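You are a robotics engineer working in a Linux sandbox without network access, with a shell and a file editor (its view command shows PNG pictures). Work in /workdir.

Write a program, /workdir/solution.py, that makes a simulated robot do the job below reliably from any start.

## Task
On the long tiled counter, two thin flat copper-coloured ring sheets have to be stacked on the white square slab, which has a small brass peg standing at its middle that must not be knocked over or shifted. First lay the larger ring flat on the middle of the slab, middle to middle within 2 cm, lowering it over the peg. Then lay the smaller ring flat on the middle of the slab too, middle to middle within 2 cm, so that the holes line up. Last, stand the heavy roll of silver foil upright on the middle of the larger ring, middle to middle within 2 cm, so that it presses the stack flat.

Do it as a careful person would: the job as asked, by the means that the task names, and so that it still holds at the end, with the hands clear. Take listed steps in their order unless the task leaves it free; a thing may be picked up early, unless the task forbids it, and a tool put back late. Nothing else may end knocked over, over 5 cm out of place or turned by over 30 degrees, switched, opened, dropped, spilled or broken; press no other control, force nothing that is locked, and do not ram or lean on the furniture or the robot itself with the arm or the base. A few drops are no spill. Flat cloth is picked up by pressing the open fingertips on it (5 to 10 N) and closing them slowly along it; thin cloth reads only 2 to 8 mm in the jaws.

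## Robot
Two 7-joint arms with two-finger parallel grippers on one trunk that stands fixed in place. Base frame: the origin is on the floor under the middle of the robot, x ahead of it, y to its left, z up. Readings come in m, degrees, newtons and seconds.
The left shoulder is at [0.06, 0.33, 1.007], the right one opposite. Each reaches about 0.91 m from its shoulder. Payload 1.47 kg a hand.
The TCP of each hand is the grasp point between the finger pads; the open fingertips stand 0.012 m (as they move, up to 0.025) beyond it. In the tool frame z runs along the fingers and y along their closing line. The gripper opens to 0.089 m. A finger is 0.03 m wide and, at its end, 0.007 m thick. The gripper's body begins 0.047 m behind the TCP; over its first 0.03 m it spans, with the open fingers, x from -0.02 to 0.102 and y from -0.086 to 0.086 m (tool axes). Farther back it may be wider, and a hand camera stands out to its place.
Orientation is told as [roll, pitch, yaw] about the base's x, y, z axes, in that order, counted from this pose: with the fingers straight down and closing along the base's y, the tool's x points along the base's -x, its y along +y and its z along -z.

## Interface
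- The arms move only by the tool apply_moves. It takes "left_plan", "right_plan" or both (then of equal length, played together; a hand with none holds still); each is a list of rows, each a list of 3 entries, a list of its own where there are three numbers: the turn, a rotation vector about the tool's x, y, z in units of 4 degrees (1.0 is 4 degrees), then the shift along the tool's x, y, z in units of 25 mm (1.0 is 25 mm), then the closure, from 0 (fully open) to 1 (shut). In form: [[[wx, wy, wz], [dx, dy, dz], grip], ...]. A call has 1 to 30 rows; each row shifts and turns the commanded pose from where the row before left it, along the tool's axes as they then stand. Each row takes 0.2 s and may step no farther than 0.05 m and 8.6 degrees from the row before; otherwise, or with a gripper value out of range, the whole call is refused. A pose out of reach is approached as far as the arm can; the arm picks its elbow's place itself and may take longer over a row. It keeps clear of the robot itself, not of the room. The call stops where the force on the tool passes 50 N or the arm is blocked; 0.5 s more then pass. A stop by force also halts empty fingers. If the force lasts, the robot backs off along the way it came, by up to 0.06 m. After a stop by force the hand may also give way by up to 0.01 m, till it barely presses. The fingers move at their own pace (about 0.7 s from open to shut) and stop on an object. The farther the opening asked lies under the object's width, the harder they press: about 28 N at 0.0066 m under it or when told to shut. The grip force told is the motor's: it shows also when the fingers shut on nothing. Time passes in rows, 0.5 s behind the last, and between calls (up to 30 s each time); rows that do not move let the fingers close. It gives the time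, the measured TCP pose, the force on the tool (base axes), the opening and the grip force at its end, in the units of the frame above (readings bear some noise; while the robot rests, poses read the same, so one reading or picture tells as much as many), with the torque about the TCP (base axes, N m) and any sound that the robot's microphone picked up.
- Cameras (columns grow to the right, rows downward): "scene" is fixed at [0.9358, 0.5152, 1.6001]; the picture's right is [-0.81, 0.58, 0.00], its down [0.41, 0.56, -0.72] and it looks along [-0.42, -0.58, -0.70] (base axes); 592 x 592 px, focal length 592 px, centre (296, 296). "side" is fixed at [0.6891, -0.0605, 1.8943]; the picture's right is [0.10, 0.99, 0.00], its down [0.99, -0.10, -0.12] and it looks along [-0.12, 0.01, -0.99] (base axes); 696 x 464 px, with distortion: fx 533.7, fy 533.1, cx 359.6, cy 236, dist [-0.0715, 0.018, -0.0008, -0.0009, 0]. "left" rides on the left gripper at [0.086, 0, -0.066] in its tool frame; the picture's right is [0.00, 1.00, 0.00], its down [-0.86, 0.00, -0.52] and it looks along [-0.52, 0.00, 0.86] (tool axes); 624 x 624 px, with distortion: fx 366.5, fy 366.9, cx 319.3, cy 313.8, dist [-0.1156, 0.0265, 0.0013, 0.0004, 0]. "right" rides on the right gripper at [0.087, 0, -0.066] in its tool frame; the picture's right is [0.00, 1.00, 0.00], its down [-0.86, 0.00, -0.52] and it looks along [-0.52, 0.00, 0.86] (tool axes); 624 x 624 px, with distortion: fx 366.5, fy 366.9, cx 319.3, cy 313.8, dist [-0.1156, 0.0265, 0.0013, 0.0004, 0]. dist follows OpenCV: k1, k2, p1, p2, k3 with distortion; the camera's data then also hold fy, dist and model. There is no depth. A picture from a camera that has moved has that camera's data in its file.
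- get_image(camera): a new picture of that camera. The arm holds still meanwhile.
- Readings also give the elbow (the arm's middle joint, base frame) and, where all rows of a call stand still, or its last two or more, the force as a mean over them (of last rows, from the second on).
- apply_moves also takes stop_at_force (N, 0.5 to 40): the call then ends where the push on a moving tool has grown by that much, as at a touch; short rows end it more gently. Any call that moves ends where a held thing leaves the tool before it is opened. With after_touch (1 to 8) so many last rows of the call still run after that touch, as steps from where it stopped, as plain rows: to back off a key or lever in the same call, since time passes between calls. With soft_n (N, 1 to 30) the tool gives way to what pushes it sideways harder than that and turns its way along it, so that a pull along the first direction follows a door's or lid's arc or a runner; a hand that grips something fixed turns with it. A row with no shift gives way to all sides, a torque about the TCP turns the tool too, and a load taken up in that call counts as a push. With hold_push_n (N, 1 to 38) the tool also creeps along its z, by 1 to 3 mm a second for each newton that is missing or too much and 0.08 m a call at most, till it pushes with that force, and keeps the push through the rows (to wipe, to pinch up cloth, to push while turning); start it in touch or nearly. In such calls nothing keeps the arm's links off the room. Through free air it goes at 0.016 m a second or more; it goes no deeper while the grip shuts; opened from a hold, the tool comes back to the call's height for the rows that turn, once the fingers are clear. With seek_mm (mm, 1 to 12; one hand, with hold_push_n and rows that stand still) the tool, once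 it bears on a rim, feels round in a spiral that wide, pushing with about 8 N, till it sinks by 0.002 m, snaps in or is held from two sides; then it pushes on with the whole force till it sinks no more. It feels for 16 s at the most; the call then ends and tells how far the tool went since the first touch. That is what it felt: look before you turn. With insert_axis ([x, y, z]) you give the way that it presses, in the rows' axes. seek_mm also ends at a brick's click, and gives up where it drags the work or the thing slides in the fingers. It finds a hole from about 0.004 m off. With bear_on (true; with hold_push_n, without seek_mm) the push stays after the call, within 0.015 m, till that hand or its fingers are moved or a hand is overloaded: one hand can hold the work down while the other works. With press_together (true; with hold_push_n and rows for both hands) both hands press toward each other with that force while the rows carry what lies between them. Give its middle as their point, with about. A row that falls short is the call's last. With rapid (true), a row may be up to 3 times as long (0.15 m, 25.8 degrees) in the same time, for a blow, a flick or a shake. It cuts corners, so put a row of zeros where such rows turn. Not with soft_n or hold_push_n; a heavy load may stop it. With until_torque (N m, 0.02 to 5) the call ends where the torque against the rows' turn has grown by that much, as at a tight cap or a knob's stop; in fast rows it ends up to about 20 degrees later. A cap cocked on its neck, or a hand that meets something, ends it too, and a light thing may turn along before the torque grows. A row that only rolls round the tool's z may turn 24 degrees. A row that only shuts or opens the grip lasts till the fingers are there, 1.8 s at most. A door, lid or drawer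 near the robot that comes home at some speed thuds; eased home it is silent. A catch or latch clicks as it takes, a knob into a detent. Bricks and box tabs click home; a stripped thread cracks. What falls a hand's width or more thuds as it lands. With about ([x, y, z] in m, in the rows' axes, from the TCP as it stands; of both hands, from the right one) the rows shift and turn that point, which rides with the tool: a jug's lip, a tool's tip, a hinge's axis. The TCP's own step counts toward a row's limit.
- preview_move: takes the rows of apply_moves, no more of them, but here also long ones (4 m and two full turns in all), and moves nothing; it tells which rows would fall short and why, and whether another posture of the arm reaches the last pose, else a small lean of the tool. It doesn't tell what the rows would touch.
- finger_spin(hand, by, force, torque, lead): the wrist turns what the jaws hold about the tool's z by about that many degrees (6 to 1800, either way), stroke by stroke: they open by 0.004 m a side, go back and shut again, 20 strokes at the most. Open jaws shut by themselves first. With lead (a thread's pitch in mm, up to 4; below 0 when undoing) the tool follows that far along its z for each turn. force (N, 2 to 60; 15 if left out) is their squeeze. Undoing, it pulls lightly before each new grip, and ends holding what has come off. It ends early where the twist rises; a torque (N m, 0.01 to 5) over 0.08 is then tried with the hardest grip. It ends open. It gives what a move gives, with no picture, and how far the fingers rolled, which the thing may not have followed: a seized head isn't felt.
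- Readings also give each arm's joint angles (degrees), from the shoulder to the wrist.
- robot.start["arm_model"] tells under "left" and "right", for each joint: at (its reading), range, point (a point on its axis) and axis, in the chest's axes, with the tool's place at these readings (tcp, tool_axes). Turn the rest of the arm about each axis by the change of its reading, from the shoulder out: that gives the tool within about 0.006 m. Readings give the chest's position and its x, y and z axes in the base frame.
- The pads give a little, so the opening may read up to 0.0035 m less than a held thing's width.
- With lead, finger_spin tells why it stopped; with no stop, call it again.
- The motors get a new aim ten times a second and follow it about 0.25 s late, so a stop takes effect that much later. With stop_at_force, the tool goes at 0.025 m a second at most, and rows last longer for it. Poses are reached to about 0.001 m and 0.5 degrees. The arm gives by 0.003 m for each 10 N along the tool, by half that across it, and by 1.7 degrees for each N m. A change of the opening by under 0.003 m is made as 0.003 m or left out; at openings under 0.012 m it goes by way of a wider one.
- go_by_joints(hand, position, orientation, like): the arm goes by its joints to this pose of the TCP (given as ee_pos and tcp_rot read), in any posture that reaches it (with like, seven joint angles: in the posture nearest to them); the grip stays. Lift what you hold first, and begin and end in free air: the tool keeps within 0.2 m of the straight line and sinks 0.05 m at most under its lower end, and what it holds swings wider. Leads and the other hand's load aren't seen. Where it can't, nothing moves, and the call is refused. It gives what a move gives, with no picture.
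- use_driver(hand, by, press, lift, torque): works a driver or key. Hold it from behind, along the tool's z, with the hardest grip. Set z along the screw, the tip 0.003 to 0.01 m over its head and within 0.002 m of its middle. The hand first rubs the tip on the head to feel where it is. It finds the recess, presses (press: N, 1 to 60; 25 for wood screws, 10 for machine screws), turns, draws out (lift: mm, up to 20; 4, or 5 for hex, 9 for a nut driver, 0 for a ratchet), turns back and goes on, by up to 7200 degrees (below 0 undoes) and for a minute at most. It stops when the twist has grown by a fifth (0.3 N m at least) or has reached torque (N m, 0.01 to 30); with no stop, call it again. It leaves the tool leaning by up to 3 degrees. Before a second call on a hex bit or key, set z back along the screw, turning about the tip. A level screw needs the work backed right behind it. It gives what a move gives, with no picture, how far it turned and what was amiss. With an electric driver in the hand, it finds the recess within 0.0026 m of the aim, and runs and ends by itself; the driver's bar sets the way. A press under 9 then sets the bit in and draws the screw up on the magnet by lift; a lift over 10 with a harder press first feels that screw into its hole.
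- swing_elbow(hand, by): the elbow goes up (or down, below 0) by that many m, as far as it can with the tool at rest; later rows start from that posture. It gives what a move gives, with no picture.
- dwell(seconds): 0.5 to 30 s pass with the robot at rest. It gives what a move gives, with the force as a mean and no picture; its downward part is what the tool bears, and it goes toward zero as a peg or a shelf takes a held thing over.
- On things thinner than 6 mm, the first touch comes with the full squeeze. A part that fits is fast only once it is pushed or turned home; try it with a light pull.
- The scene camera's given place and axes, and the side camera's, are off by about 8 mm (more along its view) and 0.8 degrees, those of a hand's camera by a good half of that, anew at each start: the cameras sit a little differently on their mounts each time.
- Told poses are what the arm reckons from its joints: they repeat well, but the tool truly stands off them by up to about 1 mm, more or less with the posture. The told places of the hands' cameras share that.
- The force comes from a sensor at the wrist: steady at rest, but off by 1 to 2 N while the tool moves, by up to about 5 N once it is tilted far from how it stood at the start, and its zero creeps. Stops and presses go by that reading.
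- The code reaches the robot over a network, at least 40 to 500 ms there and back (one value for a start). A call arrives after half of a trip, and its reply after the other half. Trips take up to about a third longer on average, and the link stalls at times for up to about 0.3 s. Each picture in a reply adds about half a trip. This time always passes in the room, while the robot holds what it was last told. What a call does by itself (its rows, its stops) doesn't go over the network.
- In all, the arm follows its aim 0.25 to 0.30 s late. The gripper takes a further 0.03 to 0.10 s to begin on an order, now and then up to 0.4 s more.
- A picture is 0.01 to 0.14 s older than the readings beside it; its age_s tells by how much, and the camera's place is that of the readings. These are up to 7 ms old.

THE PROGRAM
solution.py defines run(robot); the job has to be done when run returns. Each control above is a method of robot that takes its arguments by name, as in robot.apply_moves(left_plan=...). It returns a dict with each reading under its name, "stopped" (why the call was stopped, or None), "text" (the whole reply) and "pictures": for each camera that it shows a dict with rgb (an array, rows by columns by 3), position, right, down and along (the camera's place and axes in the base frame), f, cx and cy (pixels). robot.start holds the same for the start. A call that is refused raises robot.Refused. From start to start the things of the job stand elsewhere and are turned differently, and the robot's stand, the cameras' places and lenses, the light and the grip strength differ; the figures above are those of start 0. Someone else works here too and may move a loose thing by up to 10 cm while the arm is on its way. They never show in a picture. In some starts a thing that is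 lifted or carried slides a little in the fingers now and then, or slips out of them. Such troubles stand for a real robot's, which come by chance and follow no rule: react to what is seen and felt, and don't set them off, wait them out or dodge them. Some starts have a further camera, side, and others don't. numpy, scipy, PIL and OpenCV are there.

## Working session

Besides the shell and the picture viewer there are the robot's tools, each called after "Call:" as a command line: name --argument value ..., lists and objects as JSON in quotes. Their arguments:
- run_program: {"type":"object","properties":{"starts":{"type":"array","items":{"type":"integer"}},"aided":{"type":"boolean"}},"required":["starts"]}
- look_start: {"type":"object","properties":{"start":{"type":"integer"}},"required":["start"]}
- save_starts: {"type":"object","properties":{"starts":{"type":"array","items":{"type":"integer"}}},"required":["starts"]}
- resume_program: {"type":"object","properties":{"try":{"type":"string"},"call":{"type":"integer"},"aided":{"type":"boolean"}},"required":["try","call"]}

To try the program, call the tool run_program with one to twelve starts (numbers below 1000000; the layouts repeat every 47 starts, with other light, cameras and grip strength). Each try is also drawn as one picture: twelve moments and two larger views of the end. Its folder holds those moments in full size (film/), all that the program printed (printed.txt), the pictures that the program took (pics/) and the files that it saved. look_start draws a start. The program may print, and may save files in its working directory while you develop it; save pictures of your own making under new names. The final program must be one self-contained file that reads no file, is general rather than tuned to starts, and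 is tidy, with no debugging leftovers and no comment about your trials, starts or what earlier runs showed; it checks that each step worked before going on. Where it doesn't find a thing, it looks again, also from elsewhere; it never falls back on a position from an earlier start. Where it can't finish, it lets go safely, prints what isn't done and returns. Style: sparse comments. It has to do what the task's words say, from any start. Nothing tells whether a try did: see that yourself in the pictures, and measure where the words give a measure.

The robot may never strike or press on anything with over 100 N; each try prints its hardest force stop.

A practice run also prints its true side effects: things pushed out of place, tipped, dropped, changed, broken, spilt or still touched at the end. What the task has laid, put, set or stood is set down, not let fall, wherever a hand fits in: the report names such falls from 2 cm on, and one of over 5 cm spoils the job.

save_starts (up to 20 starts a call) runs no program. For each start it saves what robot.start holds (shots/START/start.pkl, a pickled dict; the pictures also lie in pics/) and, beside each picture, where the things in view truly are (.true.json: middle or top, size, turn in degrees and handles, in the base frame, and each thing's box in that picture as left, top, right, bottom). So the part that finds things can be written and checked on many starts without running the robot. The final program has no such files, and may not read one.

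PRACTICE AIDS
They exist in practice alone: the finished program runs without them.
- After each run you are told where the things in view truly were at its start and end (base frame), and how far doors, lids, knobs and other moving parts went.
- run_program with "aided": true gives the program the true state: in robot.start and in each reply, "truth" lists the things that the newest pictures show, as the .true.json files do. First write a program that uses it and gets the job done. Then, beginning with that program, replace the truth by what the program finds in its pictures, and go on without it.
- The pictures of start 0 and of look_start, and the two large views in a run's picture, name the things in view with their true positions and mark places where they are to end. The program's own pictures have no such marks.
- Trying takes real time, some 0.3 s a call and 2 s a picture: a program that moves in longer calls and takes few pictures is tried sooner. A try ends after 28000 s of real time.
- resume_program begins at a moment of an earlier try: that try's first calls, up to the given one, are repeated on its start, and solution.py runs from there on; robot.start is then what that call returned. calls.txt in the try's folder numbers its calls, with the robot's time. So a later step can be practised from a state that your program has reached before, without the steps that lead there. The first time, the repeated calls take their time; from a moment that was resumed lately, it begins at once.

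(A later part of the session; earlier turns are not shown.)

```bash
cd /workdir; cat src/b_arm.py src/c_plan.py
```

```text
# ---------------------------------------------------------------- moving

SHOULDERS = {'left': np.array([0.06, 0.33, 1.007]), 'right': np.array([0.06, -0.33, 1.007])}


class Pose(namedtuple('Pose', 'at yaw up')):
    """A tool pose: the TCP, the unwrapped turn, and the direction opposite to the fingers."""

    @property
    def axes(self):
        c, s, _ = heading(self.yaw)
        return axes_of(self.up) @ np.array([[c, -s, 0], [s, c, 0], [0, 0, 1]]) @ DOWN

    def points(self, local):
        return self.at + local @ self.axes.T

    def shifted(self, by):
        return self._replace(at=self.at + by)

    def back(self, distance):
        return self.shifted(self.up * distance)

    def distance(self, other):
        return norm(self.at - other.at) + abs(self.yaw - other.yaw) / 2000

    def toward(self, goal, step, turn):
        angle = abs(goal.yaw - self.yaw) + np.degrees(norm(goal.up - self.up)) * 1.1
        count = max(1, int(np.ceil(max(norm(goal.at - self.at) / step, angle / turn))))
        return [Pose(self.at + (goal.at - self.at) * t, self.yaw + (goal.yaw - self.yaw) * t,
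                     unit(self.up + (goal.up - self.up) * t)) for t in np.arange(1, count + 1) / count]


def pose_with(local, point, yaw, up):
    """The pose that brings a point of the tool frame to a point of the room."""
    return Pose(point - Pose(0, yaw, up).axes @ local, yaw, up)


def tip_length(opening):
    """The fingers swing on links, so their tips move out as they close."""
    return np.sqrt(0.055 ** 2 - (opening / 2 - 0.009) ** 2) - 0.030


def azimuth(hand, point):
    return bearing(point - SHOULDERS[hand])


def reaches(hand, *poses, spare=0.006):
    for pose in poses:
        wrist = pose.back(0.247).at - SHOULDERS[hand]
        along = wrist @ pose.up
        stretch = np.hypot(along, norm(wrist - along * pose.up) - 0.076)
        if stretch > 0.6489 - spare or not 30 < azimuth(hand, pose.at) - pose.yaw < 330:
            return False
    return True


class Arm:
    def __init__(self, robot, name):
        self.robot, self.name, self.state = robot, name, robot.start
        self.opening = OPEN
        self.grip, self.lost, self.origin = None, None, None
        roll_sense = np.sign(robot.start['arm_model'][name]['axis'][-1][2])
        wrist_roll = roll_sense * self.reading('joint angles')[-1]
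        self.pose = self.measured(azimuth(name, self.reading('ee_pos')) - 180 + wrist_roll)
        self.mount_error = None

    def reading(self, key):
        return np.array(self.state[f'{self.name}_{key}'], float)

    @property
    def width(self):
        return float(self.reading('gripper_width'))

    def measured(self, near_yaw=None):
        near_yaw = self.pose.yaw if near_yaw is None else near_yaw
        turned = Rotation.from_euler('xyz', self.reading('tcp_rot'), degrees=True).as_matrix()
        yaw = bearing(axes_of(turned[:, 2]).T @ turned[:, 0])
        return Pose(self.reading('ee_pos'), near_yaw + (yaw - near_yaw + 180) % 360 - 180, turned[:, 2])

    def view_of(self, picture):
        """The picture with its camera's place corrected by the mounting error, once that is known."""
        view, tool = View(picture), self.measured()
        if self.mount_error is None and self.width > OPEN - 0.001:
            position, axes = (view.position - tool.at) @ tool.axes, tool.axes.T @ view.axes
            fitted = fit_mount(view, position, axes)
            self.mount_error = fitted and ((fitted[0] - position) @ axes, axes.T @ fitted[1])
        if self.mount_error:
            view.position, view.axes = view.position + view.axes @ self.mount_error[0], view.axes @ self.mount_error[1]
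        return view

    def look(self):
        return self.view_of(self.robot.get_image(camera=self.name)['pictures'][self.name])

    def move(self, *goals, step=0.04, turn=8.0, guard=None, opening=None, pressing=False):
        """Go through the goals; with a guard in newtons, tell whether a touch ended the move."""
        path = [self.pose]
        for goal in goals:
            path += path[-1].toward(goal, step, turn)
        openings = np.linspace(self.opening, self.opening if opening is None else opening, len(path))
        rows = [[(Rotation.from_matrix(a.axes.T @ b.axes).as_rotvec(degrees=True) / 4).tolist(),
                 (a.axes.T @ (b.at - a.at) / 0.025).tolist(), float(np.clip(1 - width / OPEN, 0, 1))]
                for a, b, width in zip(path, path[1:], openings[1:])]
        options = {'stop_at_force': guard} if guard else {}
        for first in range(0, len(rows), 30):
            last = min(first + 30, len(rows))
            try:
                self.state = self.robot.apply_moves(**{f'{self.name}_plan': rows[first:last]}, **options)
            except self.robot.Refused as refusal:
                raise Trouble(f'a move was refused: {refusal}') from refusal
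            self.opening = openings[last]
            stopped = self.state['stopped']
            short = self.follow(path[first:last + 1], stopped, pressing)
            if stopped and 'left the tool' in stopped:
                if self.grip:
                    self.grip, self.lost = None, self.grip
                    raise Trouble('it slipped out of the fingers')
                return self.move(*goals[-1:], step=step, turn=turn, guard=guard, opening=opening, pressing=pressing)
            if stopped and guard:
                return True
            if stopped or short:
                raise Trouble(f'the {self.name} arm did not get there: {stopped or "out of reach"}')
        return False

    def follow(self, path, stopped, pressing):
        """Rows count from the commanded pose, which is steadier than its reading: keep track of it."""
        aim = path[-1]
        actual = self.measured((path[0].yaw + aim.yaw) / 2)
        if stopped:
            aim = min((pose for a, b in zip(path, path[1:]) for pose in [a] + a.toward(b, 0.0002, 0.2)), key=actual.distance)
        miss = norm(actual.at - aim.at)
        askew = abs(actual.yaw - aim.yaw) > 1.5 or norm(actual.up - aim.up) > 0.025
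        self.pose = actual if not pressing and (miss > 0.003 or askew) else aim
        return not pressing and miss > 0.015

    def shift(self, by, **options):
        return self.move(self.pose.shifted(by), **options)

    def set_fingers(self, opening, rows=1):
        self.move(*[self.pose] * rows, opening=opening, pressing=True)

    def settle_on(self, goal, **options):
        touched = self.move(goal, step=0.012, **options)
        miss = goal.at - self.measured().at
        if not touched and norm(miss) > 0.001:
            self.shift(0.6 * miss)
        return touched


# ---------------------------------------------------------------- planning

# How a part lies in the hand: the opening, and its top's middle and normal in the tool frame.
Grip = namedtuple('Grip', 'part opening top normal')
Grasp = namedtuple('Grasp', 'cost hand grip pose')
Delivery = namedtuple('Delivery', 'cost lean beside over')
Relay = namedtuple('Relay', 'hand grip pose end')
Drag = namedtuple('Drag', 'hand opening pose end')

HELD_WIDTH = {LARGE: (0.017, 0.032), SMALL: (0.061, 0.074), ROLL: (0.031, 0.043)}
STANDOFF = {LARGE: 0.014, SMALL: 0.014, ROLL: 0.045}
SPINS = range(45, 316, 15)


def grips_for(part, lean=0):
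    """The small ring is pinched across; the others by their wall, with one finger in the hole."""
    if part is SMALL:
        return [Grip(part, 0.079, np.array([0, 0, tip_length(0.079) - part.height]), -UP)]
    if part is LARGE:
        opening, offset, depth = 0.042, 0.036, tip_length(0.042) - part.height
    else:
        opening, offset, depth = roll_opening(lean), 0.032, -0.013
    return [Grip(part, opening, np.array([0, side * offset, depth]), -UP) for side in (1, -1)]


def roll_opening(lean):
    """The opening that leaves the inner finger free in the core of the upright roll."""
    return min(OPEN, 0.057 + 0.094 * np.tan(np.radians(lean)))


def outward_spin(grip):
    """The turn of the hand with which leaning gains most reach and tips the part onto its near edge."""
    return 180 if grip.part is SMALL else 90 if grip.top[1] > 0 else 270


def hand_points(opening):
    half, tip = opening / 2, tip_length(opening)
    knuckle = max(half + 0.042, 0.06)
    boxes = [((-0.016, 0, 0.016), (half, half + 0.007 + 0.36 * up), (tip - up,)) for up in (0, 0.02, 0.04)] + [
             ((-0.02, 0.02), (0.015, 0.045, knuckle), (-0.047, -0.077)),
             ((-0.04, 0, 0.04), (0, 0.03, 0.06), (-0.08, -0.12, -0.16, -0.2)),
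             ((0.06, 0.102), (0, 0.025), (-0.047, -0.08))]
    points = np.vstack([np.stack(np.meshgrid(*box), -1).reshape(-1, 3) for box in boxes])
    return np.vstack([points, points * [1, -1, 1]])


def underside(grip):
    across = axes_of(-grip.normal)
    return grip.top - grip.normal * grip.part.height + circle(24) @ across.T * grip.part.outer


def loaded_points(grip):
    return np.vstack([hand_points(grip.opening), underside(grip)])


def carrying(grip, bottom, yaw, normal=UP):
    """The pose that holds a part with the middle of its underside at bottom."""
    up = unit(2 * normal - Pose(0, yaw, normal).axes @ grip.normal)
    return pose_with(grip.top - grip.normal * grip.part.height, bottom, yaw, up)


def lowest_at(pose, grip, z):
    return pose.shifted(UP * (z - pose.points(loaded_points(grip))[:, 2].min()))


class Bench:
    """What is known of the counter, and the plans that follow from it."""

    def __init__(self):
        self.counter = None
        self.turn = 0
        self.places = {}
        self.stack = []
        self.grid = np.moveaxis(np.mgrid[0.34:0.95:0.01, -0.7:0.7:0.01, 0:1], 0, -1)[:, :, 0]
        self.bare = np.zeros(self.grid.shape[:2], bool)

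    @property
    def slab(self):
        return self.counter + SLAB_HEIGHT

    @property
    def peg(self):
        return at_height(self.places[PEG].top, self.slab + PEG.height)

    @property
    def stack_top(self):
        return self.slab + sum(part.height for part in self.stack)

    def set_counter(self, z):
        rise, self.counter = z - self.counter, z
        self.places = {part: Place(top + UP * rise, normal) for part, (top, normal) in self.places.items()}

    def off_slab(self, points):
        local = (points - self.peg) @ np.column_stack([heading(self.turn), heading(self.turn + 90)])
        return norm(np.maximum(abs(local) - SLAB_HALF, 0))

    def support(self, point):
        rings = [part for part in self.stack if norm(flat(point - self.places[part].top)) < part.outer]
        return self.counter if self.off_slab(point) else self.slab + sum(ring.height for ring in rings)

    def gap(self, points, *ignore):
        """The least sideways distance from the points to anything that is as high as they are."""
        gaps = [0.1]
        if 'slab' not in ignore:
            gaps.append(self.off_slab(points[points[:, 2] < self.slab + 0.003]).min(initial=0.1))
        for part, place in self.places.items():
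            if part not in ignore:
                low = points[points[:, 2] < place.top[2] + (0.008 if part is ROLL else 0.002)]
                gaps.append(norm(low[:, :2] - place.top[:2]).min(initial=1) - part.outer)
        return min(gaps)

    def path_gap(self, hand, poses, shape, *ignore):
        path = poses[:1] + [pose for a, b in zip(poses, poses[1:]) for pose in a.toward(b, 0.015, 12)]
        if not reaches(hand, *path, spare=0.003):
            return -1
        return self.gap(np.vstack([pose.points(shape) for pose in path]), *ignore)

    def lookout(self, hand, point, yaw):
        """A pose clear of everything from which the hand's camera sees the point."""
        for lean in range(0, 66, 3):
            up = leaning(azimuth(hand, point), lean)
            height = max(0.085, self.counter + 0.125 - point[2])
            pose = pose_with(np.array([0.02, 0, height / up[2]]), point, yaw, up)
            if reaches(hand, pose, spare=0.012):
                return pose
        return None

    def grasps(self, hand, part, place, lean=0):
        """The roomiest grasp for each way of gripping; leaning, the fingers tip the part as they close."""
        toward = azimuth(hand, place.top)
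        ignore = (part, 'slab') if place.top[2] - part.height > self.counter + 0.003 else (part,)
        top, up = place
        if lean:
            rim, up = heading(toward) * part.outer + UP * part.height, leaning(toward, lean)
            top = top - rim + axes_of(up) @ rim
        found = []
        for grip in grips_for(part, lean):
            shape, options = hand_points(grip.opening), []
            for spin in [outward_spin(grip)] if lean else SPINS:
                pose = pose_with(grip.top, top, toward - spin, up)
                near = pose.back(STANDOFF[part])
                above = reaches(hand, pose, near) and self.lookout(hand, place.top, pose.yaw)
                gap = self.path_gap(hand, [above, near, pose], shape, *ignore) if above else -1
                if gap > 0.005:
                    cost = abs(spin - outward_spin(grip)) / 1000 - 10 * min(gap, 0.03) + self.misfit(pose, shape)
                    options.append(Grasp(cost, hand, grip, pose))
            found += sorted(options, key=lambda option: option.cost)[:1]
        return sorted(found, key=lambda option: option.cost)

    def misfit(self, pose, shape):
        """How far the fingertips would have to dip into what lies under them."""
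        tips = pose.points(shape[shape[:, 2] == shape[:, 2].max()])
        return 200 * max(0, max(self.support(tip) - tip[2] for tip in tips) - 0.001)

    def over_peg(self, hand, grip, yaw, lean):
        part, toward, tipped = grip.part, azimuth(hand, self.peg), np.radians(lean)
        bottom = (self.peg + UP * (0.006 + part.inner * np.sin(tipped))
                  - heading(toward) * 0.4 * part.outer * (1 - np.cos(tipped)))
        pose = carrying(grip, bottom, yaw, leaning(toward, lean))
        room_for_finger = 0.008 * unit(flat(pose.at - bottom)) * (part is LARGE)
        return pose.shifted(room_for_finger)

    def deliveries(self, hand, grip, start=None):
        """Poses beside and over the peg, the handiest first; the hand leans only as far as its reach demands."""
        part, toward, shape = grip.part, azimuth(hand, self.peg), loaded_points(grip)
        found = []
        for lean in range(0, 33):
            for spin in [outward_spin(grip) + k for k in (0, -10, 10)] if lean else SPINS:
                over = self.over_peg(hand, grip, toward - spin, lean)
                beside = over.shifted(heading(over.yaw) * (part.outer + 0.022))
                down = lowest_at(over, grip, self.stack_top + 0.004)
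                poses = [self.low(beside, grip), beside, over, down, down.back(STANDOFF[part])]
                if reaches(hand, *poses) and self.path_gap(hand, poses, shape, part, PEG, *self.stack) > 0.008:
                    effort = 2 * norm(beside.at - start.at) + abs(over.yaw - start.yaw) / 1000 if start else 0
                    found.append(Delivery(effort + lean / 20, lean, beside, over))
            if found:
                break
        return sorted(found, key=lambda delivery: delivery.cost)

    def delivery(self, hand, grip, start):
        """The best delivery that there is a low way to, and that way."""
        for delivery in self.deliveries(hand, grip, start)[:8]:
            route = self.route(hand, grip, self.low(start, grip), self.low(delivery.beside, grip))
            if route:
                return delivery._replace(cost=delivery.cost + 0.1 * len(route)), route
        return None

    def low(self, pose, grip):
        """The pose at carrying height: a ring has little way to fall, the roll has room to sag."""
        return lowest_at(pose, grip, self.slab + 0.03 if grip.part is ROLL else self.stack_top + 0.007)

    def route(self, hand, grip, start, goal):
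        """A low way round the roll and the peg; the roomiest one if none is roomy enough."""
        shape, ignore = loaded_points(grip), (grip.part,)
        detours = [at_height(np.add(start.at, goal.at) / 2 + radius * way, 0)
                   for radius in (0.04, 0.08, 0.12, 0.16, 0.22) for way in circle(12)]
        detours.sort(key=lambda via: norm(flat(via - start.at)) + norm(flat(via - goal.at)))
        routes = [[goal]] + [[self.low(Pose(via, yaw, up), grip), goal] for via in detours
                             for yaw, up in (((start.yaw + goal.yaw) / 2, unit(start.up + goal.up)), start[1:], goal[1:])]
        wanted = min(0.02, 0.9 * min(self.gap(end.points(shape), *ignore) for end in (start, goal)))
        best_gap, best = 0.003, None
        for route in routes:
            gap = self.path_gap(hand, [start] + route, shape, *ignore)
            if gap > best_gap:
                best_gap, best = gap, route
                if gap >= wanted:
                    break
        return best

    def rest_pose(self, grip, pose, origin):
        """The first pose on the way back to the origin in which the part would lie on the bare counter."""
        for back in [pose] + pose.toward(origin, 0.01, 5):
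            rim = at_height(back.points(grip.top), self.counter) + circle(24) * grip.part.outer
            if self.gap(rim, grip.part) > 0.015:
                return back._replace(up=origin.up)
        return origin

    def note_bare(self, view):
        self.bare |= looks_bare(view, self.grid + UP * self.counter)
        for place in self.places.values():
            self.bare |= norm((self.grid - place.top)[..., :2]) < 0.06

    def free_spots(self, part):
        """Bare places on the counter, the nearest to the part first."""
        top_only = self.bare & np.pad(self.bare, ((4, 0), (0, 0)))[:-4]  # the front face looks like the top
        roomy = distance_transform_edt(np.pad(top_only, 1))[1:-1, 1:-1] * 0.01 > part.outer + 0.03
        spots = self.grid[::2, ::2][roomy[::2, ::2]] + UP * self.counter
        for centre in spots[np.argsort(norm(spots - self.places[part].top))]:
            near = min(norm(flat(centre - shoulder)) for shoulder in SHOULDERS.values()) < 0.72
            if near and self.gap(centre + circle(24) * part.outer, part) > 0.025:
                yield Place(centre + UP * part.height, UP)

    def best_stacking(self, hands, part, place, lean=0):
        options = []
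        for hand in hands:
            for grasp in self.grasps(hand, part, place, lean):
                plan = self.delivery(hand, grasp.grip, grasp.pose)
                if plan:
                    options.append(grasp._replace(cost=grasp.cost + plan[0].cost))
        return min(options, key=lambda option: option.cost, default=None)

    def usable(self, hands, part, place, to_stack=True):
        """Whether one of the hands can take the part from there, with reach to spare."""
        for hand in hands:
            farther = place._replace(top=place.top + heading(azimuth(hand, place.top)) * 0.02)
            if self.grasps(hand, part, farther) and (not to_stack or self.best_stacking([hand], part, place)):
                return True
        return False

    def placers(self, part):
        """The hands that can put the part over the peg with little or the least lean."""
        plans = {hand: [plan for grip in grips_for(part) for plan in self.deliveries(hand, grip)] for hand in SHOULDERS}
        leans = {hand: min(plan.lean for plan in plans[hand]) for hand in plans if plans[hand]}
        return [hand for hand in sorted(leans, key=leans.get) if leans[hand] <= max(6, min(leans.values()) + 2)]

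    def relay(self, grasp, takers):
        """Where to set a part down for the other hand."""
        _, hand, grip, start = grasp
        for place in self.free_spots(grip.part):
            if self.usable(takers, grip.part, place):
                toward = azimuth(hand, place.top)
                for spin in sorted(SPINS, key=lambda spin: abs(toward - spin - start.yaw))[:10]:
                    pose = pose_with(grip.top, place.top, toward - spin, UP)
                    poses = [pose.back(max(0.03, STANDOFF[grip.part])), pose]
                    if (reaches(hand, *poses) and self.path_gap(hand, poses, hand_points(grip.opening), grip.part) > 0.015
                            and self.route(hand, grip, self.low(start, grip), self.low(pose, grip))):
                        return Relay(hand, grip, start, pose)
        return None

    def hooks(self, hand, part):
        """Leaning poses with the corner of a fingertip in a ring's hole."""
        top = self.places[part].top
        toward, floor = azimuth(hand, top), at_height(top, self.support(top))
        opening, sides = (0.014, [0]) if part is LARGE else (0.042, [0.0245, -0.0245])
        found = []
        for side in sides:
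            corner = np.array([-0.015, side, tip_length(opening)])
            for lean in range(25, 61, 2):
                pose = pose_with(corner, floor, toward - 180, leaning(toward, lean))
                above = reaches(hand, pose, pose.shifted(UP * 0.014)) and self.lookout(hand, top, pose.yaw)
                if above:
                    ignore = (part, 'slab') if floor[2] > self.counter else (part,)
                    if self.path_gap(hand, [above, pose.shifted(UP * 0.014), pose], hand_points(opening), *ignore) > 0.005:
                        found.append((lean, hand, opening, pose))
                    break
        return found

    def drag(self, part, takers, to_stack):
        """A straight pull that brings a ring to where one of the takers can pinch it."""
        top = self.places[part].top
        hooks = sorted((hook for hand in SHOULDERS for hook in self.hooks(hand, part)), key=lambda hook: hook[0])
        rim = at_height(top, self.counter) + circle(24) * part.outer
        room = min(0.012, 0.8 * self.gap(rim, part))
        for place in self.free_spots(part) if hooks else []:
            way = flat(place.top - top)
            if min(self.gap(rim + way * t, part) for t in np.linspace(0, 1, 16)) < room:
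                continue
            for _, hand, opening, start in hooks:
                end = start.shifted(way + unit(way) * (part.inner - 0.005 - opening / 2 * (part is LARGE)))
                above = self.lookout(hand, place.top, end.yaw)
                if (above and self.path_gap(hand, [start, end, end.shifted(UP * 0.014), above], hand_points(opening), part) > 0.008
                        and self.usable(takers, part, place, to_stack)):
                    return Drag(hand, opening, start, end)
        return None

    def next_step(self, part):
        """The grasp for stacking the part, or else a relay or a drag that brings it within reach."""
        place, placers = self.places[part], self.placers(part)
        others = [hand for hand in SHOULDERS if hand not in placers]
        for lean in (0, 4, 8, 12, 16) if part is ROLL else (0,):
            relays = (self.relay(grasp, placers) for hand in others for grasp in self.grasps(hand, part, place, lean))
            step = (self.best_stacking(placers, part, place, lean) or next(filter(None, relays), None)
                    or self.best_stacking(others, part, place, lean))
            if step:
                return step
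        return None if part is ROLL else self.drag(part, placers, True) or self.drag(part, others, False)
```

```bash
cd /workdir; cat src/d_job.py
```

```text
# ---------------------------------------------------------------- the job

SURE = {LARGE: 0.75, SMALL: 0.75, ROLL: 0.6, PEG: 0.5}
LIKELY = {LARGE: 0.45, SMALL: 0.5, ROLL: 0.35, PEG: 0.3}
WHOLE_COUNTER = (np.array([0.7, 0, 0]), (0.4, 0.8))


class Job:
    def __init__(self, robot):
        self.robot = robot
        self.arms = {name: Arm(robot, name) for name in SHOULDERS}
        self.fixed = {name: np.zeros(3) for name in robot.start['pictures'] if name not in SHOULDERS}
        self.bench = Bench()
        self.slab_known = False
        self.parked = set()

    # ------------------------------------------------------------ finding

    def fixed_view(self, name):
        view = View(self.robot.get_image(camera=name)['pictures'][name])
        view.position += self.fixed[name]
        return view

    def find_counter(self, views):
        """The rings' known sizes tell how far away the counter is."""
        middle, half = WHOLE_COUNTER
        heights = []
        for view in views:
            for part in (LARGE, SMALL):
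                finds = [spot(view, part, at_height(middle, z), half, 0.004) for z in np.arange(0.7, 1.06, 0.05)]
                top, score = max(finds, key=lambda find: find[1])
                place = score > SURE[part] and fit_part(view, part, Place(top, UP))
                if place:
                    heights.append(place.top[2] - part.height)
        if heights:
            self.bench.counter = float(np.median(heights))

    def sight(self, view, part, least, area=WHOLE_COUNTER):
        bench = self.bench
        level = bench.slab + PEG.height / 2 if part is PEG else bench.counter + part.height
        top, score = spot(view, part, at_height(area[0], level), area[1])
        return at_height(top, level + PEG.height / 2 * (part is PEG)) if score > least[part] else None

    def note(self, views, parts, least):
        """Take each part's place from the first view that shows it; tell which ones were not seen."""
        missing = []
        for part in parts:
            top = next((top for view in views if (top := self.sight(view, part, least)) is not None), None)
            if top is None:
                missing.append(part)
            else:
                self.bench.places[part] = Place(top, UP)
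        return missing

    def sweep(self):
        """Views from the hands, high over the counter."""
        for hand, y in (('left', 0.45), ('left', 0.1), ('right', -0.1), ('right', -0.45)):
            at = np.array([0.56, y, 1.2])
            toward = azimuth(hand, at)
            yield self.visit(hand, Pose(at, toward - 180, leaning(toward, 35))).look()

    def search(self, parts):
        """Look for things again: with the hands out of the fixed cameras' way, then from the hands."""
        self.park(*SHOULDERS)
        views = [self.fixed_view(name) for name in self.fixed]
        missing = self.note(views, parts, SURE)
        for view in self.sweep() if missing else []:
            views.insert(0, view)
            missing = self.note([view], missing, SURE)
            if not missing:
                break
        missing = self.note(views, missing, LIKELY)
        if missing:
            raise Stuck('cannot find the ' + ', '.join(part.name for part in missing))

    def survey(self):
        bench, pictures = self.bench, self.robot.start['pictures']
        near = [arm.view_of(pictures[name]) for name, arm in self.arms.items() if name in pictures]
        far = {name: View(pictures[name]) for name in self.fixed}
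        self.find_counter(near + list(far.values()))
        if bench.counter is None:
            near = list(self.sweep())
            self.find_counter(near)
        if bench.counter is None:
            raise Trouble('cannot find the rings')
        missing = self.note(near, PARTS + (PEG,), SURE)
        for name, view in far.items():
            seen = [(place.top, self.sight(view, part, SURE)) for part, place in bench.places.items()]
            errors = [true - top for true, top in seen if top is not None and norm(true - top) < 0.07]
            if errors:
                self.fixed[name] = np.median(errors, axis=0)
                view.position += self.fixed[name]
        missing = self.note(list(far.values()), missing, SURE)
        if missing:
            self.search(missing)
        for view in near + list(far.values()):
            bench.note_bare(view)
        self.examine_slab(near + list(far.values()))

    def find_peg(self, view, half):
        top = self.sight(view, PEG, LIKELY, (self.bench.peg, (half, half)))
        return None if top is None else fit_peg(view, top)

    def measure_peg(self, view):
        top = self.find_peg(view, 0.14)
        if top is not None:
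            self.bench.places[PEG] = Place(top, UP)
        return top is not None

    def examine_slab(self, views):
        bench = self.bench
        for spin in (180, 110, 250):
            hand = min(SHOULDERS, key=lambda hand: norm(flat(bench.peg - SHOULDERS[hand])))
            view = self.look_at(hand, bench.peg, azimuth(hand, bench.peg) - spin)
            if self.measure_peg(view):
                bench.turn, self.slab_known = slab_turn(views + [view], at_height(bench.peg, bench.slab)), True
                return
            self.search([PEG])
        raise Stuck('cannot make out the peg')

    def measure(self, view, part, half=0.14):
        """The place of a part that lies near where it was last seen."""
        bench, known = self.bench, self.bench.places[part]
        top, score = spot(view, part, known.top, (half, half), normal=known.normal)
        place = fit_part(view, part, Place(top, known.normal), 5) if score > LIKELY[part] / 2 else None
        if place is None or (tilt_of(place.normal) > 5 and self.may_lean(part, place)):
            return place
        place = fit_part(view, part, Place(place.top, UP))
        if place and part is ROLL:
            level = bench.support(place.top) + part.height
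            if abs(level - place.top[2]) < 0.009 or bench.off_slab(place.top) > part.outer:
                place = fit_part(view, part, Place(slide_to(view, place.top, level), UP), 2)
        return place

    def may_lean(self, part, place):
        over_edge = 0 < self.bench.off_slab(place.top) < part.outer
        return over_edge or norm(flat(place.top - self.bench.peg)) < part.outer + LARGE.outer

    def watch_others(self, view, busy):
        """Someone may have moved a thing that the hand has to get past."""
        for part in PARTS:
            if part is not busy and part not in self.bench.stack:
                known = self.bench.places[part].top
                top = self.sight(view, part, SURE, (known, (0.15, 0.15)))
                if top is not None and norm(flat(top - known)) > 0.04 * norm(view.position - top):
                    self.bench.places[part] = Place(top, UP)

    def glance(self, busy):
        near_roll = norm(flat(self.bench.places[ROLL].top - self.bench.places[busy].top)) < 0.35
        if busy is not ROLL and near_roll:
            for name in list(self.fixed)[:1]:
                self.watch_others(self.fixed_view(name), busy)

    def examine(self, hand, part, yaw):
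        bench = self.bench
        view = self.look_at(hand, bench.places[part].top, yaw)
        if self.lies_stacked(view, part):
            return
        place = self.measure(view, part)
        if place is None:
            self.search([part])
            raise Trouble('it was not where it had been')
        if part is not ROLL and bench.off_slab(place.top) > part.outer and abs(place.top[2] - part.height - bench.counter) < 0.03:
            bench.set_counter(place.top[2] - part.height)
        bench.places[part] = place
        self.watch_others(view, part)

    def lies_stacked(self, view, part):
        """If the part lies flat round the peg, count it as stacked."""
        bench = self.bench
        top = at_height(bench.peg, bench.stack_top + part.height)
        if part is SMALL:
            peg = self.find_peg(view, 0.02)
            top = top if peg is None else at_height(peg, top[2])
            cover, beyond = (view.sample(view.warm, top + circle(36) * radius) > 0.25 for radius in (0.016, 0.064))
            good = peg is not None and cover.mean() > 0.9 and beyond.mean() < 0.1
        else:
            guess, score = spot(view, part, top, (0.045, 0.045))
            place = score > LIKELY[part] and fit_part(view, part, Place(guess, UP))
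            good = place and abs(place.top[2] - top[2]) < (0.008 if part is ROLL else 0.005)
            top = slide_to(view, place.top, top[2]) if good else top
            good = good and norm(flat(top - bench.peg)) < 0.015
        if good:
            bench.places[part] = Place(top, UP)
            bench.stack.append(part)
        return bool(good)

    # ------------------------------------------------------------ getting about

    def rise(self, arm, first=0.0):
        """Back out along the fingers, then go up clear of everything."""
        if first:
            arm.move(arm.pose.back(first), step=0.006)
        if self.bench.counter is not None and arm.pose.at[2] < self.bench.counter + 0.115:
            below = at_height(arm.pose.points(np.array([0.02, 0, 0.02])), self.bench.counter)
            arm.move(self.bench.lookout(arm.name, below, arm.pose.yaw) or arm.pose.shifted(UP * 0.1), step=0.02)

    def park(self, *hands):
        for hand in hands:
            if hand not in self.parked:
                arm, at = self.arms[hand], np.array([0.36, 1.5 * SHOULDERS[hand][1], 1.17])
                self.rise(arm)
                toward = azimuth(hand, at)
                arm.move(Pose(at, np.clip(arm.pose.yaw, toward - 300, toward - 60), UP), opening=OPEN)
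                self.parked.add(hand)

    def visit(self, hand, pose, opening=None):
        if pose is None:
            raise Trouble('it is out of reach')
        arm = self.arms[hand]
        self.park(*(other for other in SHOULDERS if other != hand))
        self.parked.discard(hand)
        self.rise(arm)
        arm.move(pose, opening=opening)
        return arm

    def look_at(self, hand, point, yaw):
        return self.visit(hand, self.bench.lookout(hand, point, yaw), OPEN).look()

    # ------------------------------------------------------------ handling

    def close_in(self, step, part, opening, lift):
        """Stop just short of the step's pose, look once more and correct the aim."""
        bench, before = self.bench, self.bench.places[part]
        arm = self.visit(step.hand, bench.lookout(step.hand, before.top, step.pose.yaw), opening)
        if arm.move(step.pose.shifted(lift), step=0.005, guard=8):
            raise Trouble('something is in the way')
        view = arm.look()
        place = self.measure(view, part, 0.03) or self.measure(view, part)
        if place is None:
            raise Trouble('it is no longer there')
        bench.places[part] = place
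        if norm(flat(place.top - before.top)) > 0.005:
            raise Trouble('it has been moved')
        pose = step.pose.shifted(place.top - before.top)
        arm.settle_on(pose.shifted(lift * 0.999))
        return arm, pose

    def take(self, step):
        grip, part = step.grip, step.grip.part
        arm, pose = self.close_in(step, part, grip.opening, step.pose.up * STANDOFF[part])
        self.glance(part)
        if part is ROLL:
            if arm.move(pose, step=0.004, guard=6):
                raise Trouble('the finger missed the core')
            arm.set_fingers(0.03, rows=6)
        elif arm.move(pose.back(-0.003), step=0.002, guard=3):
            if (arm.pose.at - pose.at) @ pose.up > 0.005:
                raise Trouble('the fingers came down on something')
            arm.move(arm.pose.back(-0.001), pressing=True)
        arm.set_fingers(0)
        least, most = HELD_WIDTH[part]
        if not least < arm.width < most:
            arm.set_fingers(grip.opening)
            raise Trouble('the fingers did not get hold of it')
        deeper = 0 if part is ROLL else tip_length(arm.width) - tip_length(grip.opening)
        arm.grip = grip._replace(opening=arm.width, top=grip.top + UP * deeper)
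        arm.origin = pose
        arm.move(self.bench.low(pose, arm.grip), step=0.012)
        self.check_hold(arm)
        return arm

    def check_hold(self, arm):
        least, most = HELD_WIDTH[arm.grip.part]
        if not least < arm.width < most:
            arm.grip, arm.lost = None, arm.grip
            raise Trouble('it slipped out of the fingers')

    def measure_held(self, arm, view):
        grip, tool, part = arm.grip, arm.measured(), arm.grip.part
        self.check_hold(arm)
        guess = Place(tool.points(grip.top), tool.axes @ grip.normal)
        place = fit_part(view, part, guess, 5)
        if place is None:
            sags = np.arange(-0.005, 0.035, 0.005) if part is ROLL else [0]
            finds = [spot(view, part, guess.top - tool.up * sag, (0.01, 0.01), normal=guess.normal) for sag in sags]
            fits = (fit_part(view, part, guess._replace(top=top), 5) for top, _ in sorted(finds, key=lambda find: -find[1]))
            place = next(filter(None, fits), None)
        if place and np.degrees(norm(place.normal - tool.up)) < 4:
            place = fit_part(view, part, Place(place.top, tool.up))
        if place is None:
            raise Trouble('cannot see how it lies in the fingers')
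        arm.grip = grip._replace(top=(place.top - tool.at) @ tool.axes, normal=place.normal @ tool.axes)

    def check_seat(self, arm):
        view = arm.look()
        self.measure_held(arm, view)
        if arm.grip.part is ROLL and arm.grip.top[2] > 0.004:
            raise Trouble('it has sagged in the fingers')
        return view

    def carry(self, arm, route, watchful=True):
        """Carry gently; the roll can sag in the fingers unfelt, so it is looked at on the way."""
        if not route:
            raise Trouble('there is no clear way')
        way = [pose for a, b in zip([arm.pose] + route, route) for pose in a.toward(b, 0.012, 4)]
        stalls = 0
        while way:
            leg = way[:6] if watchful and arm.grip.part is ROLL and len(way) > 7 else way
            poses = [self.bench.low(pose, arm.grip) for pose in [arm.pose] + leg]
            jolted = arm.move(*poses, step=0.015, guard=5)
            self.check_hold(arm)
            passed = np.argmin([arm.pose.distance(pose) for pose in poses]) if jolted else len(leg)
            way, stalls = way[passed:], stalls + 1 if jolted and passed < 2 else 0
            if stalls > 2:
                raise Trouble('something is in its way')
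            if way and watchful:
                self.check_seat(arm)

    def lower(self, arm, floor):
        """Go down to a touch; tell whether it came where the floor is."""
        rest = lowest_at(arm.pose, arm.grip, floor)
        heavy = arm.grip.part is ROLL
        touched = arm.move(rest.shifted(-UP * 0.012), step=0.003 if heavy else 0.002, guard=7 if heavy else 3)
        return touched and arm.pose.at[2] < rest.at[2] + 0.006

    def release(self, arm):
        part, lean, arm.grip = arm.grip.part, tilt_of(arm.pose.up), None
        arm.opening = arm.width - 0.003
        if part is ROLL:
            arm.set_fingers(roll_opening(lean), rows=4 + int(lean / 2))
        else:
            arm.set_fingers(arm.width + 0.006)
        self.rise(arm, STANDOFF[part])

    def stack(self, step):
        bench, arm, part = self.bench, self.take(step), step.grip.part
        looked = False
        for _ in range(6):
            plan = bench.delivery(arm.name, arm.grip, arm.pose)
            if plan is None:
                raise Trouble('there is no way to the peg')
            (_, _, beside, over), route = plan
            if looked and norm(beside.at - arm.pose.at) < 0.015 and abs(beside.yaw - arm.pose.yaw) < 6:
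                arm.move(beside, step=0.012)
                arm.settle_on(over)
                if self.lower(arm, bench.stack_top):
                    bench.places[part] = Place(at_height(bench.peg, bench.stack_top + part.height), UP)
                    self.release(arm)
                    self.examine(arm.name, part, arm.pose.yaw)
                    return
                print(f'{part.name}: it did not go down over the peg')
                arm.move(over, beside, step=0.008)
            else:
                self.carry(arm, route)
                arm.move(beside, step=0.012)
            self.slab_known = self.measure_peg(self.check_seat(arm))
            if not self.slab_known:
                raise Trouble('cannot see the peg')
            looked = True
        raise Trouble('it does not go over the peg')

    def carry_to(self, arm, pose, watchful=True):
        bench, grip = self.bench, arm.grip
        self.carry(arm, bench.route(arm.name, grip, bench.low(arm.pose, grip), bench.low(pose, grip)), watchful)

    def put_down(self, arm):
        """Set the part down where it is; an early touch has to be felt twice to count."""
        part, top = arm.grip.part, arm.pose.points(arm.grip.top)
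        floor = self.bench.support(top)
        self.bench.places[part] = Place(at_height(top, floor + part.height), UP)
        if not self.lower(arm, floor):
            self.lower(arm, self.bench.counter)
        self.release(arm)

    def drag(self, step, part):
        bench = self.bench
        arm, pose = self.close_in(step, part, step.opening, UP * 0.014)
        before = bench.places[ROLL]
        self.glance(part)
        if bench.places[ROLL] is not before:
            raise Trouble('the roll has been moved')
        if not arm.move(pose.shifted(-UP * 0.004), step=0.002, guard=2.5):
            raise Trouble('the fingertip found no counter')
        arm.shift(UP * 0.0008, pressing=True)
        start, way = arm.pose.at, flat(step.end.at - pose.at)
        arm.shift(way, step=0.005, guard=12)
        bench.places[part] = Place(bench.places[part].top + flat(arm.pose.at - start), UP)
        arm.shift(UP * 0.014 - unit(way) * 0.002, step=0.007)

    def recover(self, part):
        """Leave nothing in the fingers and get the hand clear."""
        bench = self.bench
        for arm in self.arms.values():
            with suppress(Trouble):
                if arm.grip:
                    self.carry_to(arm, bench.rest_pose(arm.grip, arm.pose, arm.origin), watchful=False)
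            with suppress(Trouble):
                if arm.grip:
                    self.put_down(arm)
            if arm.lost:
                below = arm.pose.points(arm.lost.top)
                bench.places[part], arm.lost = Place(at_height(below, bench.support(below) + part.height), UP), None
            if arm.pose.at[2] < bench.counter + 0.115:
                self.rise(arm, STANDOFF[part])

    def advance(self, part):
        """Look at the part, then do the next step with it."""
        if not self.slab_known:
            self.examine_slab([])
        bench, top = self.bench, self.bench.places[part].top
        step = bench.next_step(part)
        hand = step.hand if step else min(SHOULDERS, key=lambda hand: norm(top - SHOULDERS[hand]))
        self.examine(hand, part, step.pose.yaw if step else azimuth(hand, top) - 180)
        if part in bench.stack:
            return
        step = bench.next_step(part)
        if step is None:
            raise Stuck('no hand can get at it')
        if step.hand != hand and norm(bench.places[part].top - top) > 0.003:
            return
        if isinstance(step, Drag):
            self.drag(step, part)
        elif isinstance(step, Relay):
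            arm = self.take(step)
            self.carry_to(arm, step.end)
            self.put_down(arm)
        else:
            self.stack(step)

    def work(self):
        self.survey()
        for part in PARTS:
            patience = 24
            while part not in self.bench.stack:
                if patience <= 0:
                    return
                patience -= 1
                try:
                    self.advance(part)
                except Trouble as trouble:
                    print(f'{part.name}: {trouble}')
                    patience -= 7 * isinstance(trouble, Stuck)
                    self.recover(part)


def run(robot):
    job = Job(robot)
    for action in (job.work, lambda: job.park(*SHOULDERS)):
        try:
            action()
        except Trouble as trouble:
            print(f'Stopped: {trouble}')
    left = [part.name for part in PARTS if part not in job.bench.stack]
    print('Not stacked: ' + ', '.join(left) if left else 'Both rings and the roll are stacked over the peg.')
```

```bash
cd /workdir; cat dev/build.sh dev/lg.sh dev/cfg.py dev/scen.py dev/dbg.py; for s in 22 27 4 9; do echo == $s; head -c 2500 runs/022_start$s/printed.txt; done
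```

```text
#!/bin/sh
cd /workdir; cat src/a_vision.py src/b_arm.py src/c_plan.py > dev/sol.py
[ -f src/d_job.py ] && cat src/d_job.py >> dev/sol.py
cp dev/sol.py solution.py
for x in "$@"; do cat dev/$x >> solution.py; done
#!/bin/sh
# short log
for d in "$@"; do echo "=== $d"; sed -E "s/np.float64//g; s/ T\[[^]]*\]//; s/stopped in row/STOP/; s/\((left|right) hand\): the force on the tool.*//" runs/$d/log.txt | cut -c1-230; done
DROPS=(2,3,2); NEAR=0.015


# ---- forced drops
_carry=Job.carry
_left={LARGE:DROPS[0],SMALL:DROPS[1],ROLL:DROPS[2]}
_rng=np.random.default_rng()
def carry(self,arm,route,watchful=True):
    part=arm.grip.part
    if _left[part] and watchful and route:
        b=self.bench
        way=[p for a,c in zip([arm.pose]+route,route) for p in a.toward(c,0.004,4)]
        mid=lambda p:p.points(arm.grip.top)
        if norm(flat(mid(way[-1])-b.peg))<0.1:
            way=way+way[-1].toward(way[-1].shifted(flat(b.peg-mid(way[-1]))),0.004,4)
            ok=[i for i,p in enumerate(way) if b.off_slab(mid(p))<part.outer*0.9 and norm(flat(mid(p)-b.peg))>part.outer+NEAR]
            if ok:
                _left[part]-=1
                i=ok[int(_rng.random()**2*len(ok))]
                arm.move(*[b.low(p,arm.grip) for p in way[:i+1:3]+[way[i]]],step=0.015)
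                log('DROP',part.name,'off',mm(b.off_slab(mid(arm.pose))),'peg',mm(norm(flat(mid(arm.pose)-b.peg))))
                arm.grip,arm.lost=None,arm.grip
                arm.opening=arm.width; arm.set_fingers(arm.width+0.012)
                raise Trouble('forced drop')
    return _carry(self,arm,route,watchful)
Job.carry=carry


# ---- development wrapper
import builtins, pickle, traceback, time as _time
def log(*a):
    with open('log.txt','a') as f: builtins.print(*a,file=f)
def print(*a):
    builtins.print(*a); log('PRINT',*a)
def mm(v): return np.round(np.asarray(v,float)*1000,1).tolist()
TN={LARGE:'large bath ring',SMALL:'small bath ring',ROLL:'foil roll',PEG:'brass weight'}
class Spy:
    def __init__(s,r): s.r=r; s.start=r.start; s.Refused=r.Refused; s.n=0; s.last={}; s.cmd={}; s.calls=0; s.truth={t['name']:t for t in r.start.get('truth',[])}; s.fresh=set(s.truth)
    def apply_moves(s,**k):
        o=s.r.apply_moves(**k); s.calls+=1; h='left' if 'left_plan' in k else 'right'
        rd=lambda o:[np.array(o[h+'_ee_pos'],float),Rotation.from_euler('xyz',o[h+'_tcp_rot'],degrees=True).as_matrix()@DOWN]
        c=s.cmd.setdefault(h,rd(s.start))
        for w,d,_ in k[h+'_plan']: c[0]=c[0]+c[1]@np.array(d)*0.025; c[1]=c[1]@Rotation.from_rotvec(np.array(w)*4,degrees=True).as_matrix()
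        m=rd(o); res=mm(m[0]-c[0]),np.round(Rotation.from_matrix(m[1]@c[1].T).as_rotvec(degrees=True),1).tolist()
        if o['stopped']: c[0]=m[0]
        open('res.txt','a').write(f"{s.calls} {h[0]} n{len(k[h+'_plan'])} g{k.get('stop_at_force','')} {res} {'STOP' if o['stopped'] else ''}\n")
        log(f"   #{s.calls} t{o['time']:.1f} {h[0]} n{len(k[h+'_plan'])} g{k.get('stop_at_force','')} p{mm(o[h+'_ee_pos'])} r{o[h+'_tcp_rot']} F{o[h+'_ft_force']} T{o[h+'_ft_torque']} w{o[h+'_gripper_width']} {o[h+'_gripper_force']}",(o['stopped'] or '')[:160]); return o
    def get_image(s,camera):
        o=s.r.get_image(camera=camera); s.calls+=1
        s.fresh={t['name'] for t in o.get('truth',[])}
        for t in o.get('truth',[]): s.truth[t['name']]=t
        pickle.dump((o['pictures'][camera],{k:v for k,v in o.items() if k!='pictures'}),open(f'p{s.n:03d}_{camera}.pkl','wb'))
        now={n[:5]:(t['centre'],t['tilt']) for n,t in s.truth.items()}
        log(f'   #{s.calls} pic {s.n} {camera}',{n:v for n,v in now.items() if s.last.get(n)!=v} or ''); s.last=now; s.n+=1; return o
def _err(job,part,top):
    t=job.robot.truth.get(TN[part])
    return '' if t is None else f'err {mm(top-np.array(t["centre"])-UP*part.height/2)}'
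def _wrap(cls,name,after):
    f=getattr(cls,name)
    def g(self,*a,**k):
        t=_time.process_time(); r=f(self,*a,**k); after(self,a,r,_time.process_time()-t); return r
    setattr(cls,name,g)
_wrap(Job,'measure',lambda j,a,r,t:log('measure',a[1].name,r and (mm(r.top),round(tilt_of(r.normal),1),_err(j,a[1],r.top))))
_wrap(Job,'measure_peg',lambda j,a,r,t:log('peg',r,mm(j.bench.peg),_err(j,PEG,j.bench.peg)))
_wrap(Job,'measure_held',lambda j,a,r,t:log('held',mm(a[0].grip.top),np.round(a[0].grip.normal,2),_err(j,a[0].grip.part,a[0].measured().points(a[0].grip.top))))
_wrap(Job,'lies_stacked',lambda j,a,r,t:r and log('STACKED',a[1].name,mm(j.bench.places[a[1]].top-j.bench.peg)))
_wrap(Job,'survey',lambda j,a,r,t:log('survey',j.bench.counter,j.bench.turn,{p.name:(mm(q.top),_err(j,p,q.top)) for p,q in j.bench.places.items()},{k:mm(v) for k,v in j.fixed.items()},[a.mount_error and mm(a.mount_error[0]) for a in j.arms.values()],f'{t:.1f}s'))
_wrap(Job,'lower',lambda j,a,r,t:log('lower',r,mm(a[0].pose.points(loaded_points(a[0].grip))[:,2].min()-a[1]),'lean',round(tilt_of(a[0].pose.up))))
_wrap(Bench,'next_step',lambda b,a,r,t:log('STEP',a[0].name,r and (type(r).__name__,r.hand,mm(r.pose.at),round(r.pose.yaw),round(tilt_of(r.pose.up)),mm(r.end.at) if hasattr(r,'end') else ''),f'{t:.1f}s'))
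_run=run
def run(robot):
    try: _run(Spy(robot))
    except Exception: log(traceback.format_exc()); raise
== 22
large ring: forced drop
large ring: forced drop
large ring: it slipped out of the fingers
small ring: forced drop
small ring: forced drop
small ring: forced drop
foil roll: forced drop
foil roll: the finger missed the core
foil roll: the finger missed the core
foil roll: the finger missed the core
foil roll: the finger missed the core
foil roll: the finger missed the core
foil roll: the finger missed the core
foil roll: the finger missed the core
foil roll: the finger missed the core
foil roll: the finger missed the core
foil roll: the finger missed the core
foil roll: the finger missed the core
foil roll: the finger missed the core
foil roll: the finger missed the core
foil roll: the finger missed the core
foil roll: the finger missed the core
foil roll: the finger missed the core
foil roll: the finger missed the core
foil roll: the finger missed the core
foil roll: the finger missed the core
foil roll: the finger missed the core
foil roll: the finger missed the core
foil roll: the finger missed the core
foil roll: the finger missed the core
Not stacked: foil roll
== 27
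large ring: forced drop
large ring: forced drop
small ring: forced drop
small ring: forced drop
small ring: forced drop
foil roll: forced drop
foil roll: the finger missed the core
foil roll: forced drop
Both rings and the roll are stacked over the peg.
== 4
large ring: forced drop
large ring: forced drop
small ring: forced drop
small ring: forced drop
small ring: forced drop
foil roll: forced drop
foil roll: forced drop
Both rings and the roll are stacked over the peg.
== 9
large ring: forced drop
large ring: forced drop
small ring: forced drop
small ring: forced drop
small ring: forced drop
foil roll: forced drop
foil roll: forced drop
Both rings and the roll are stacked over the peg.
```

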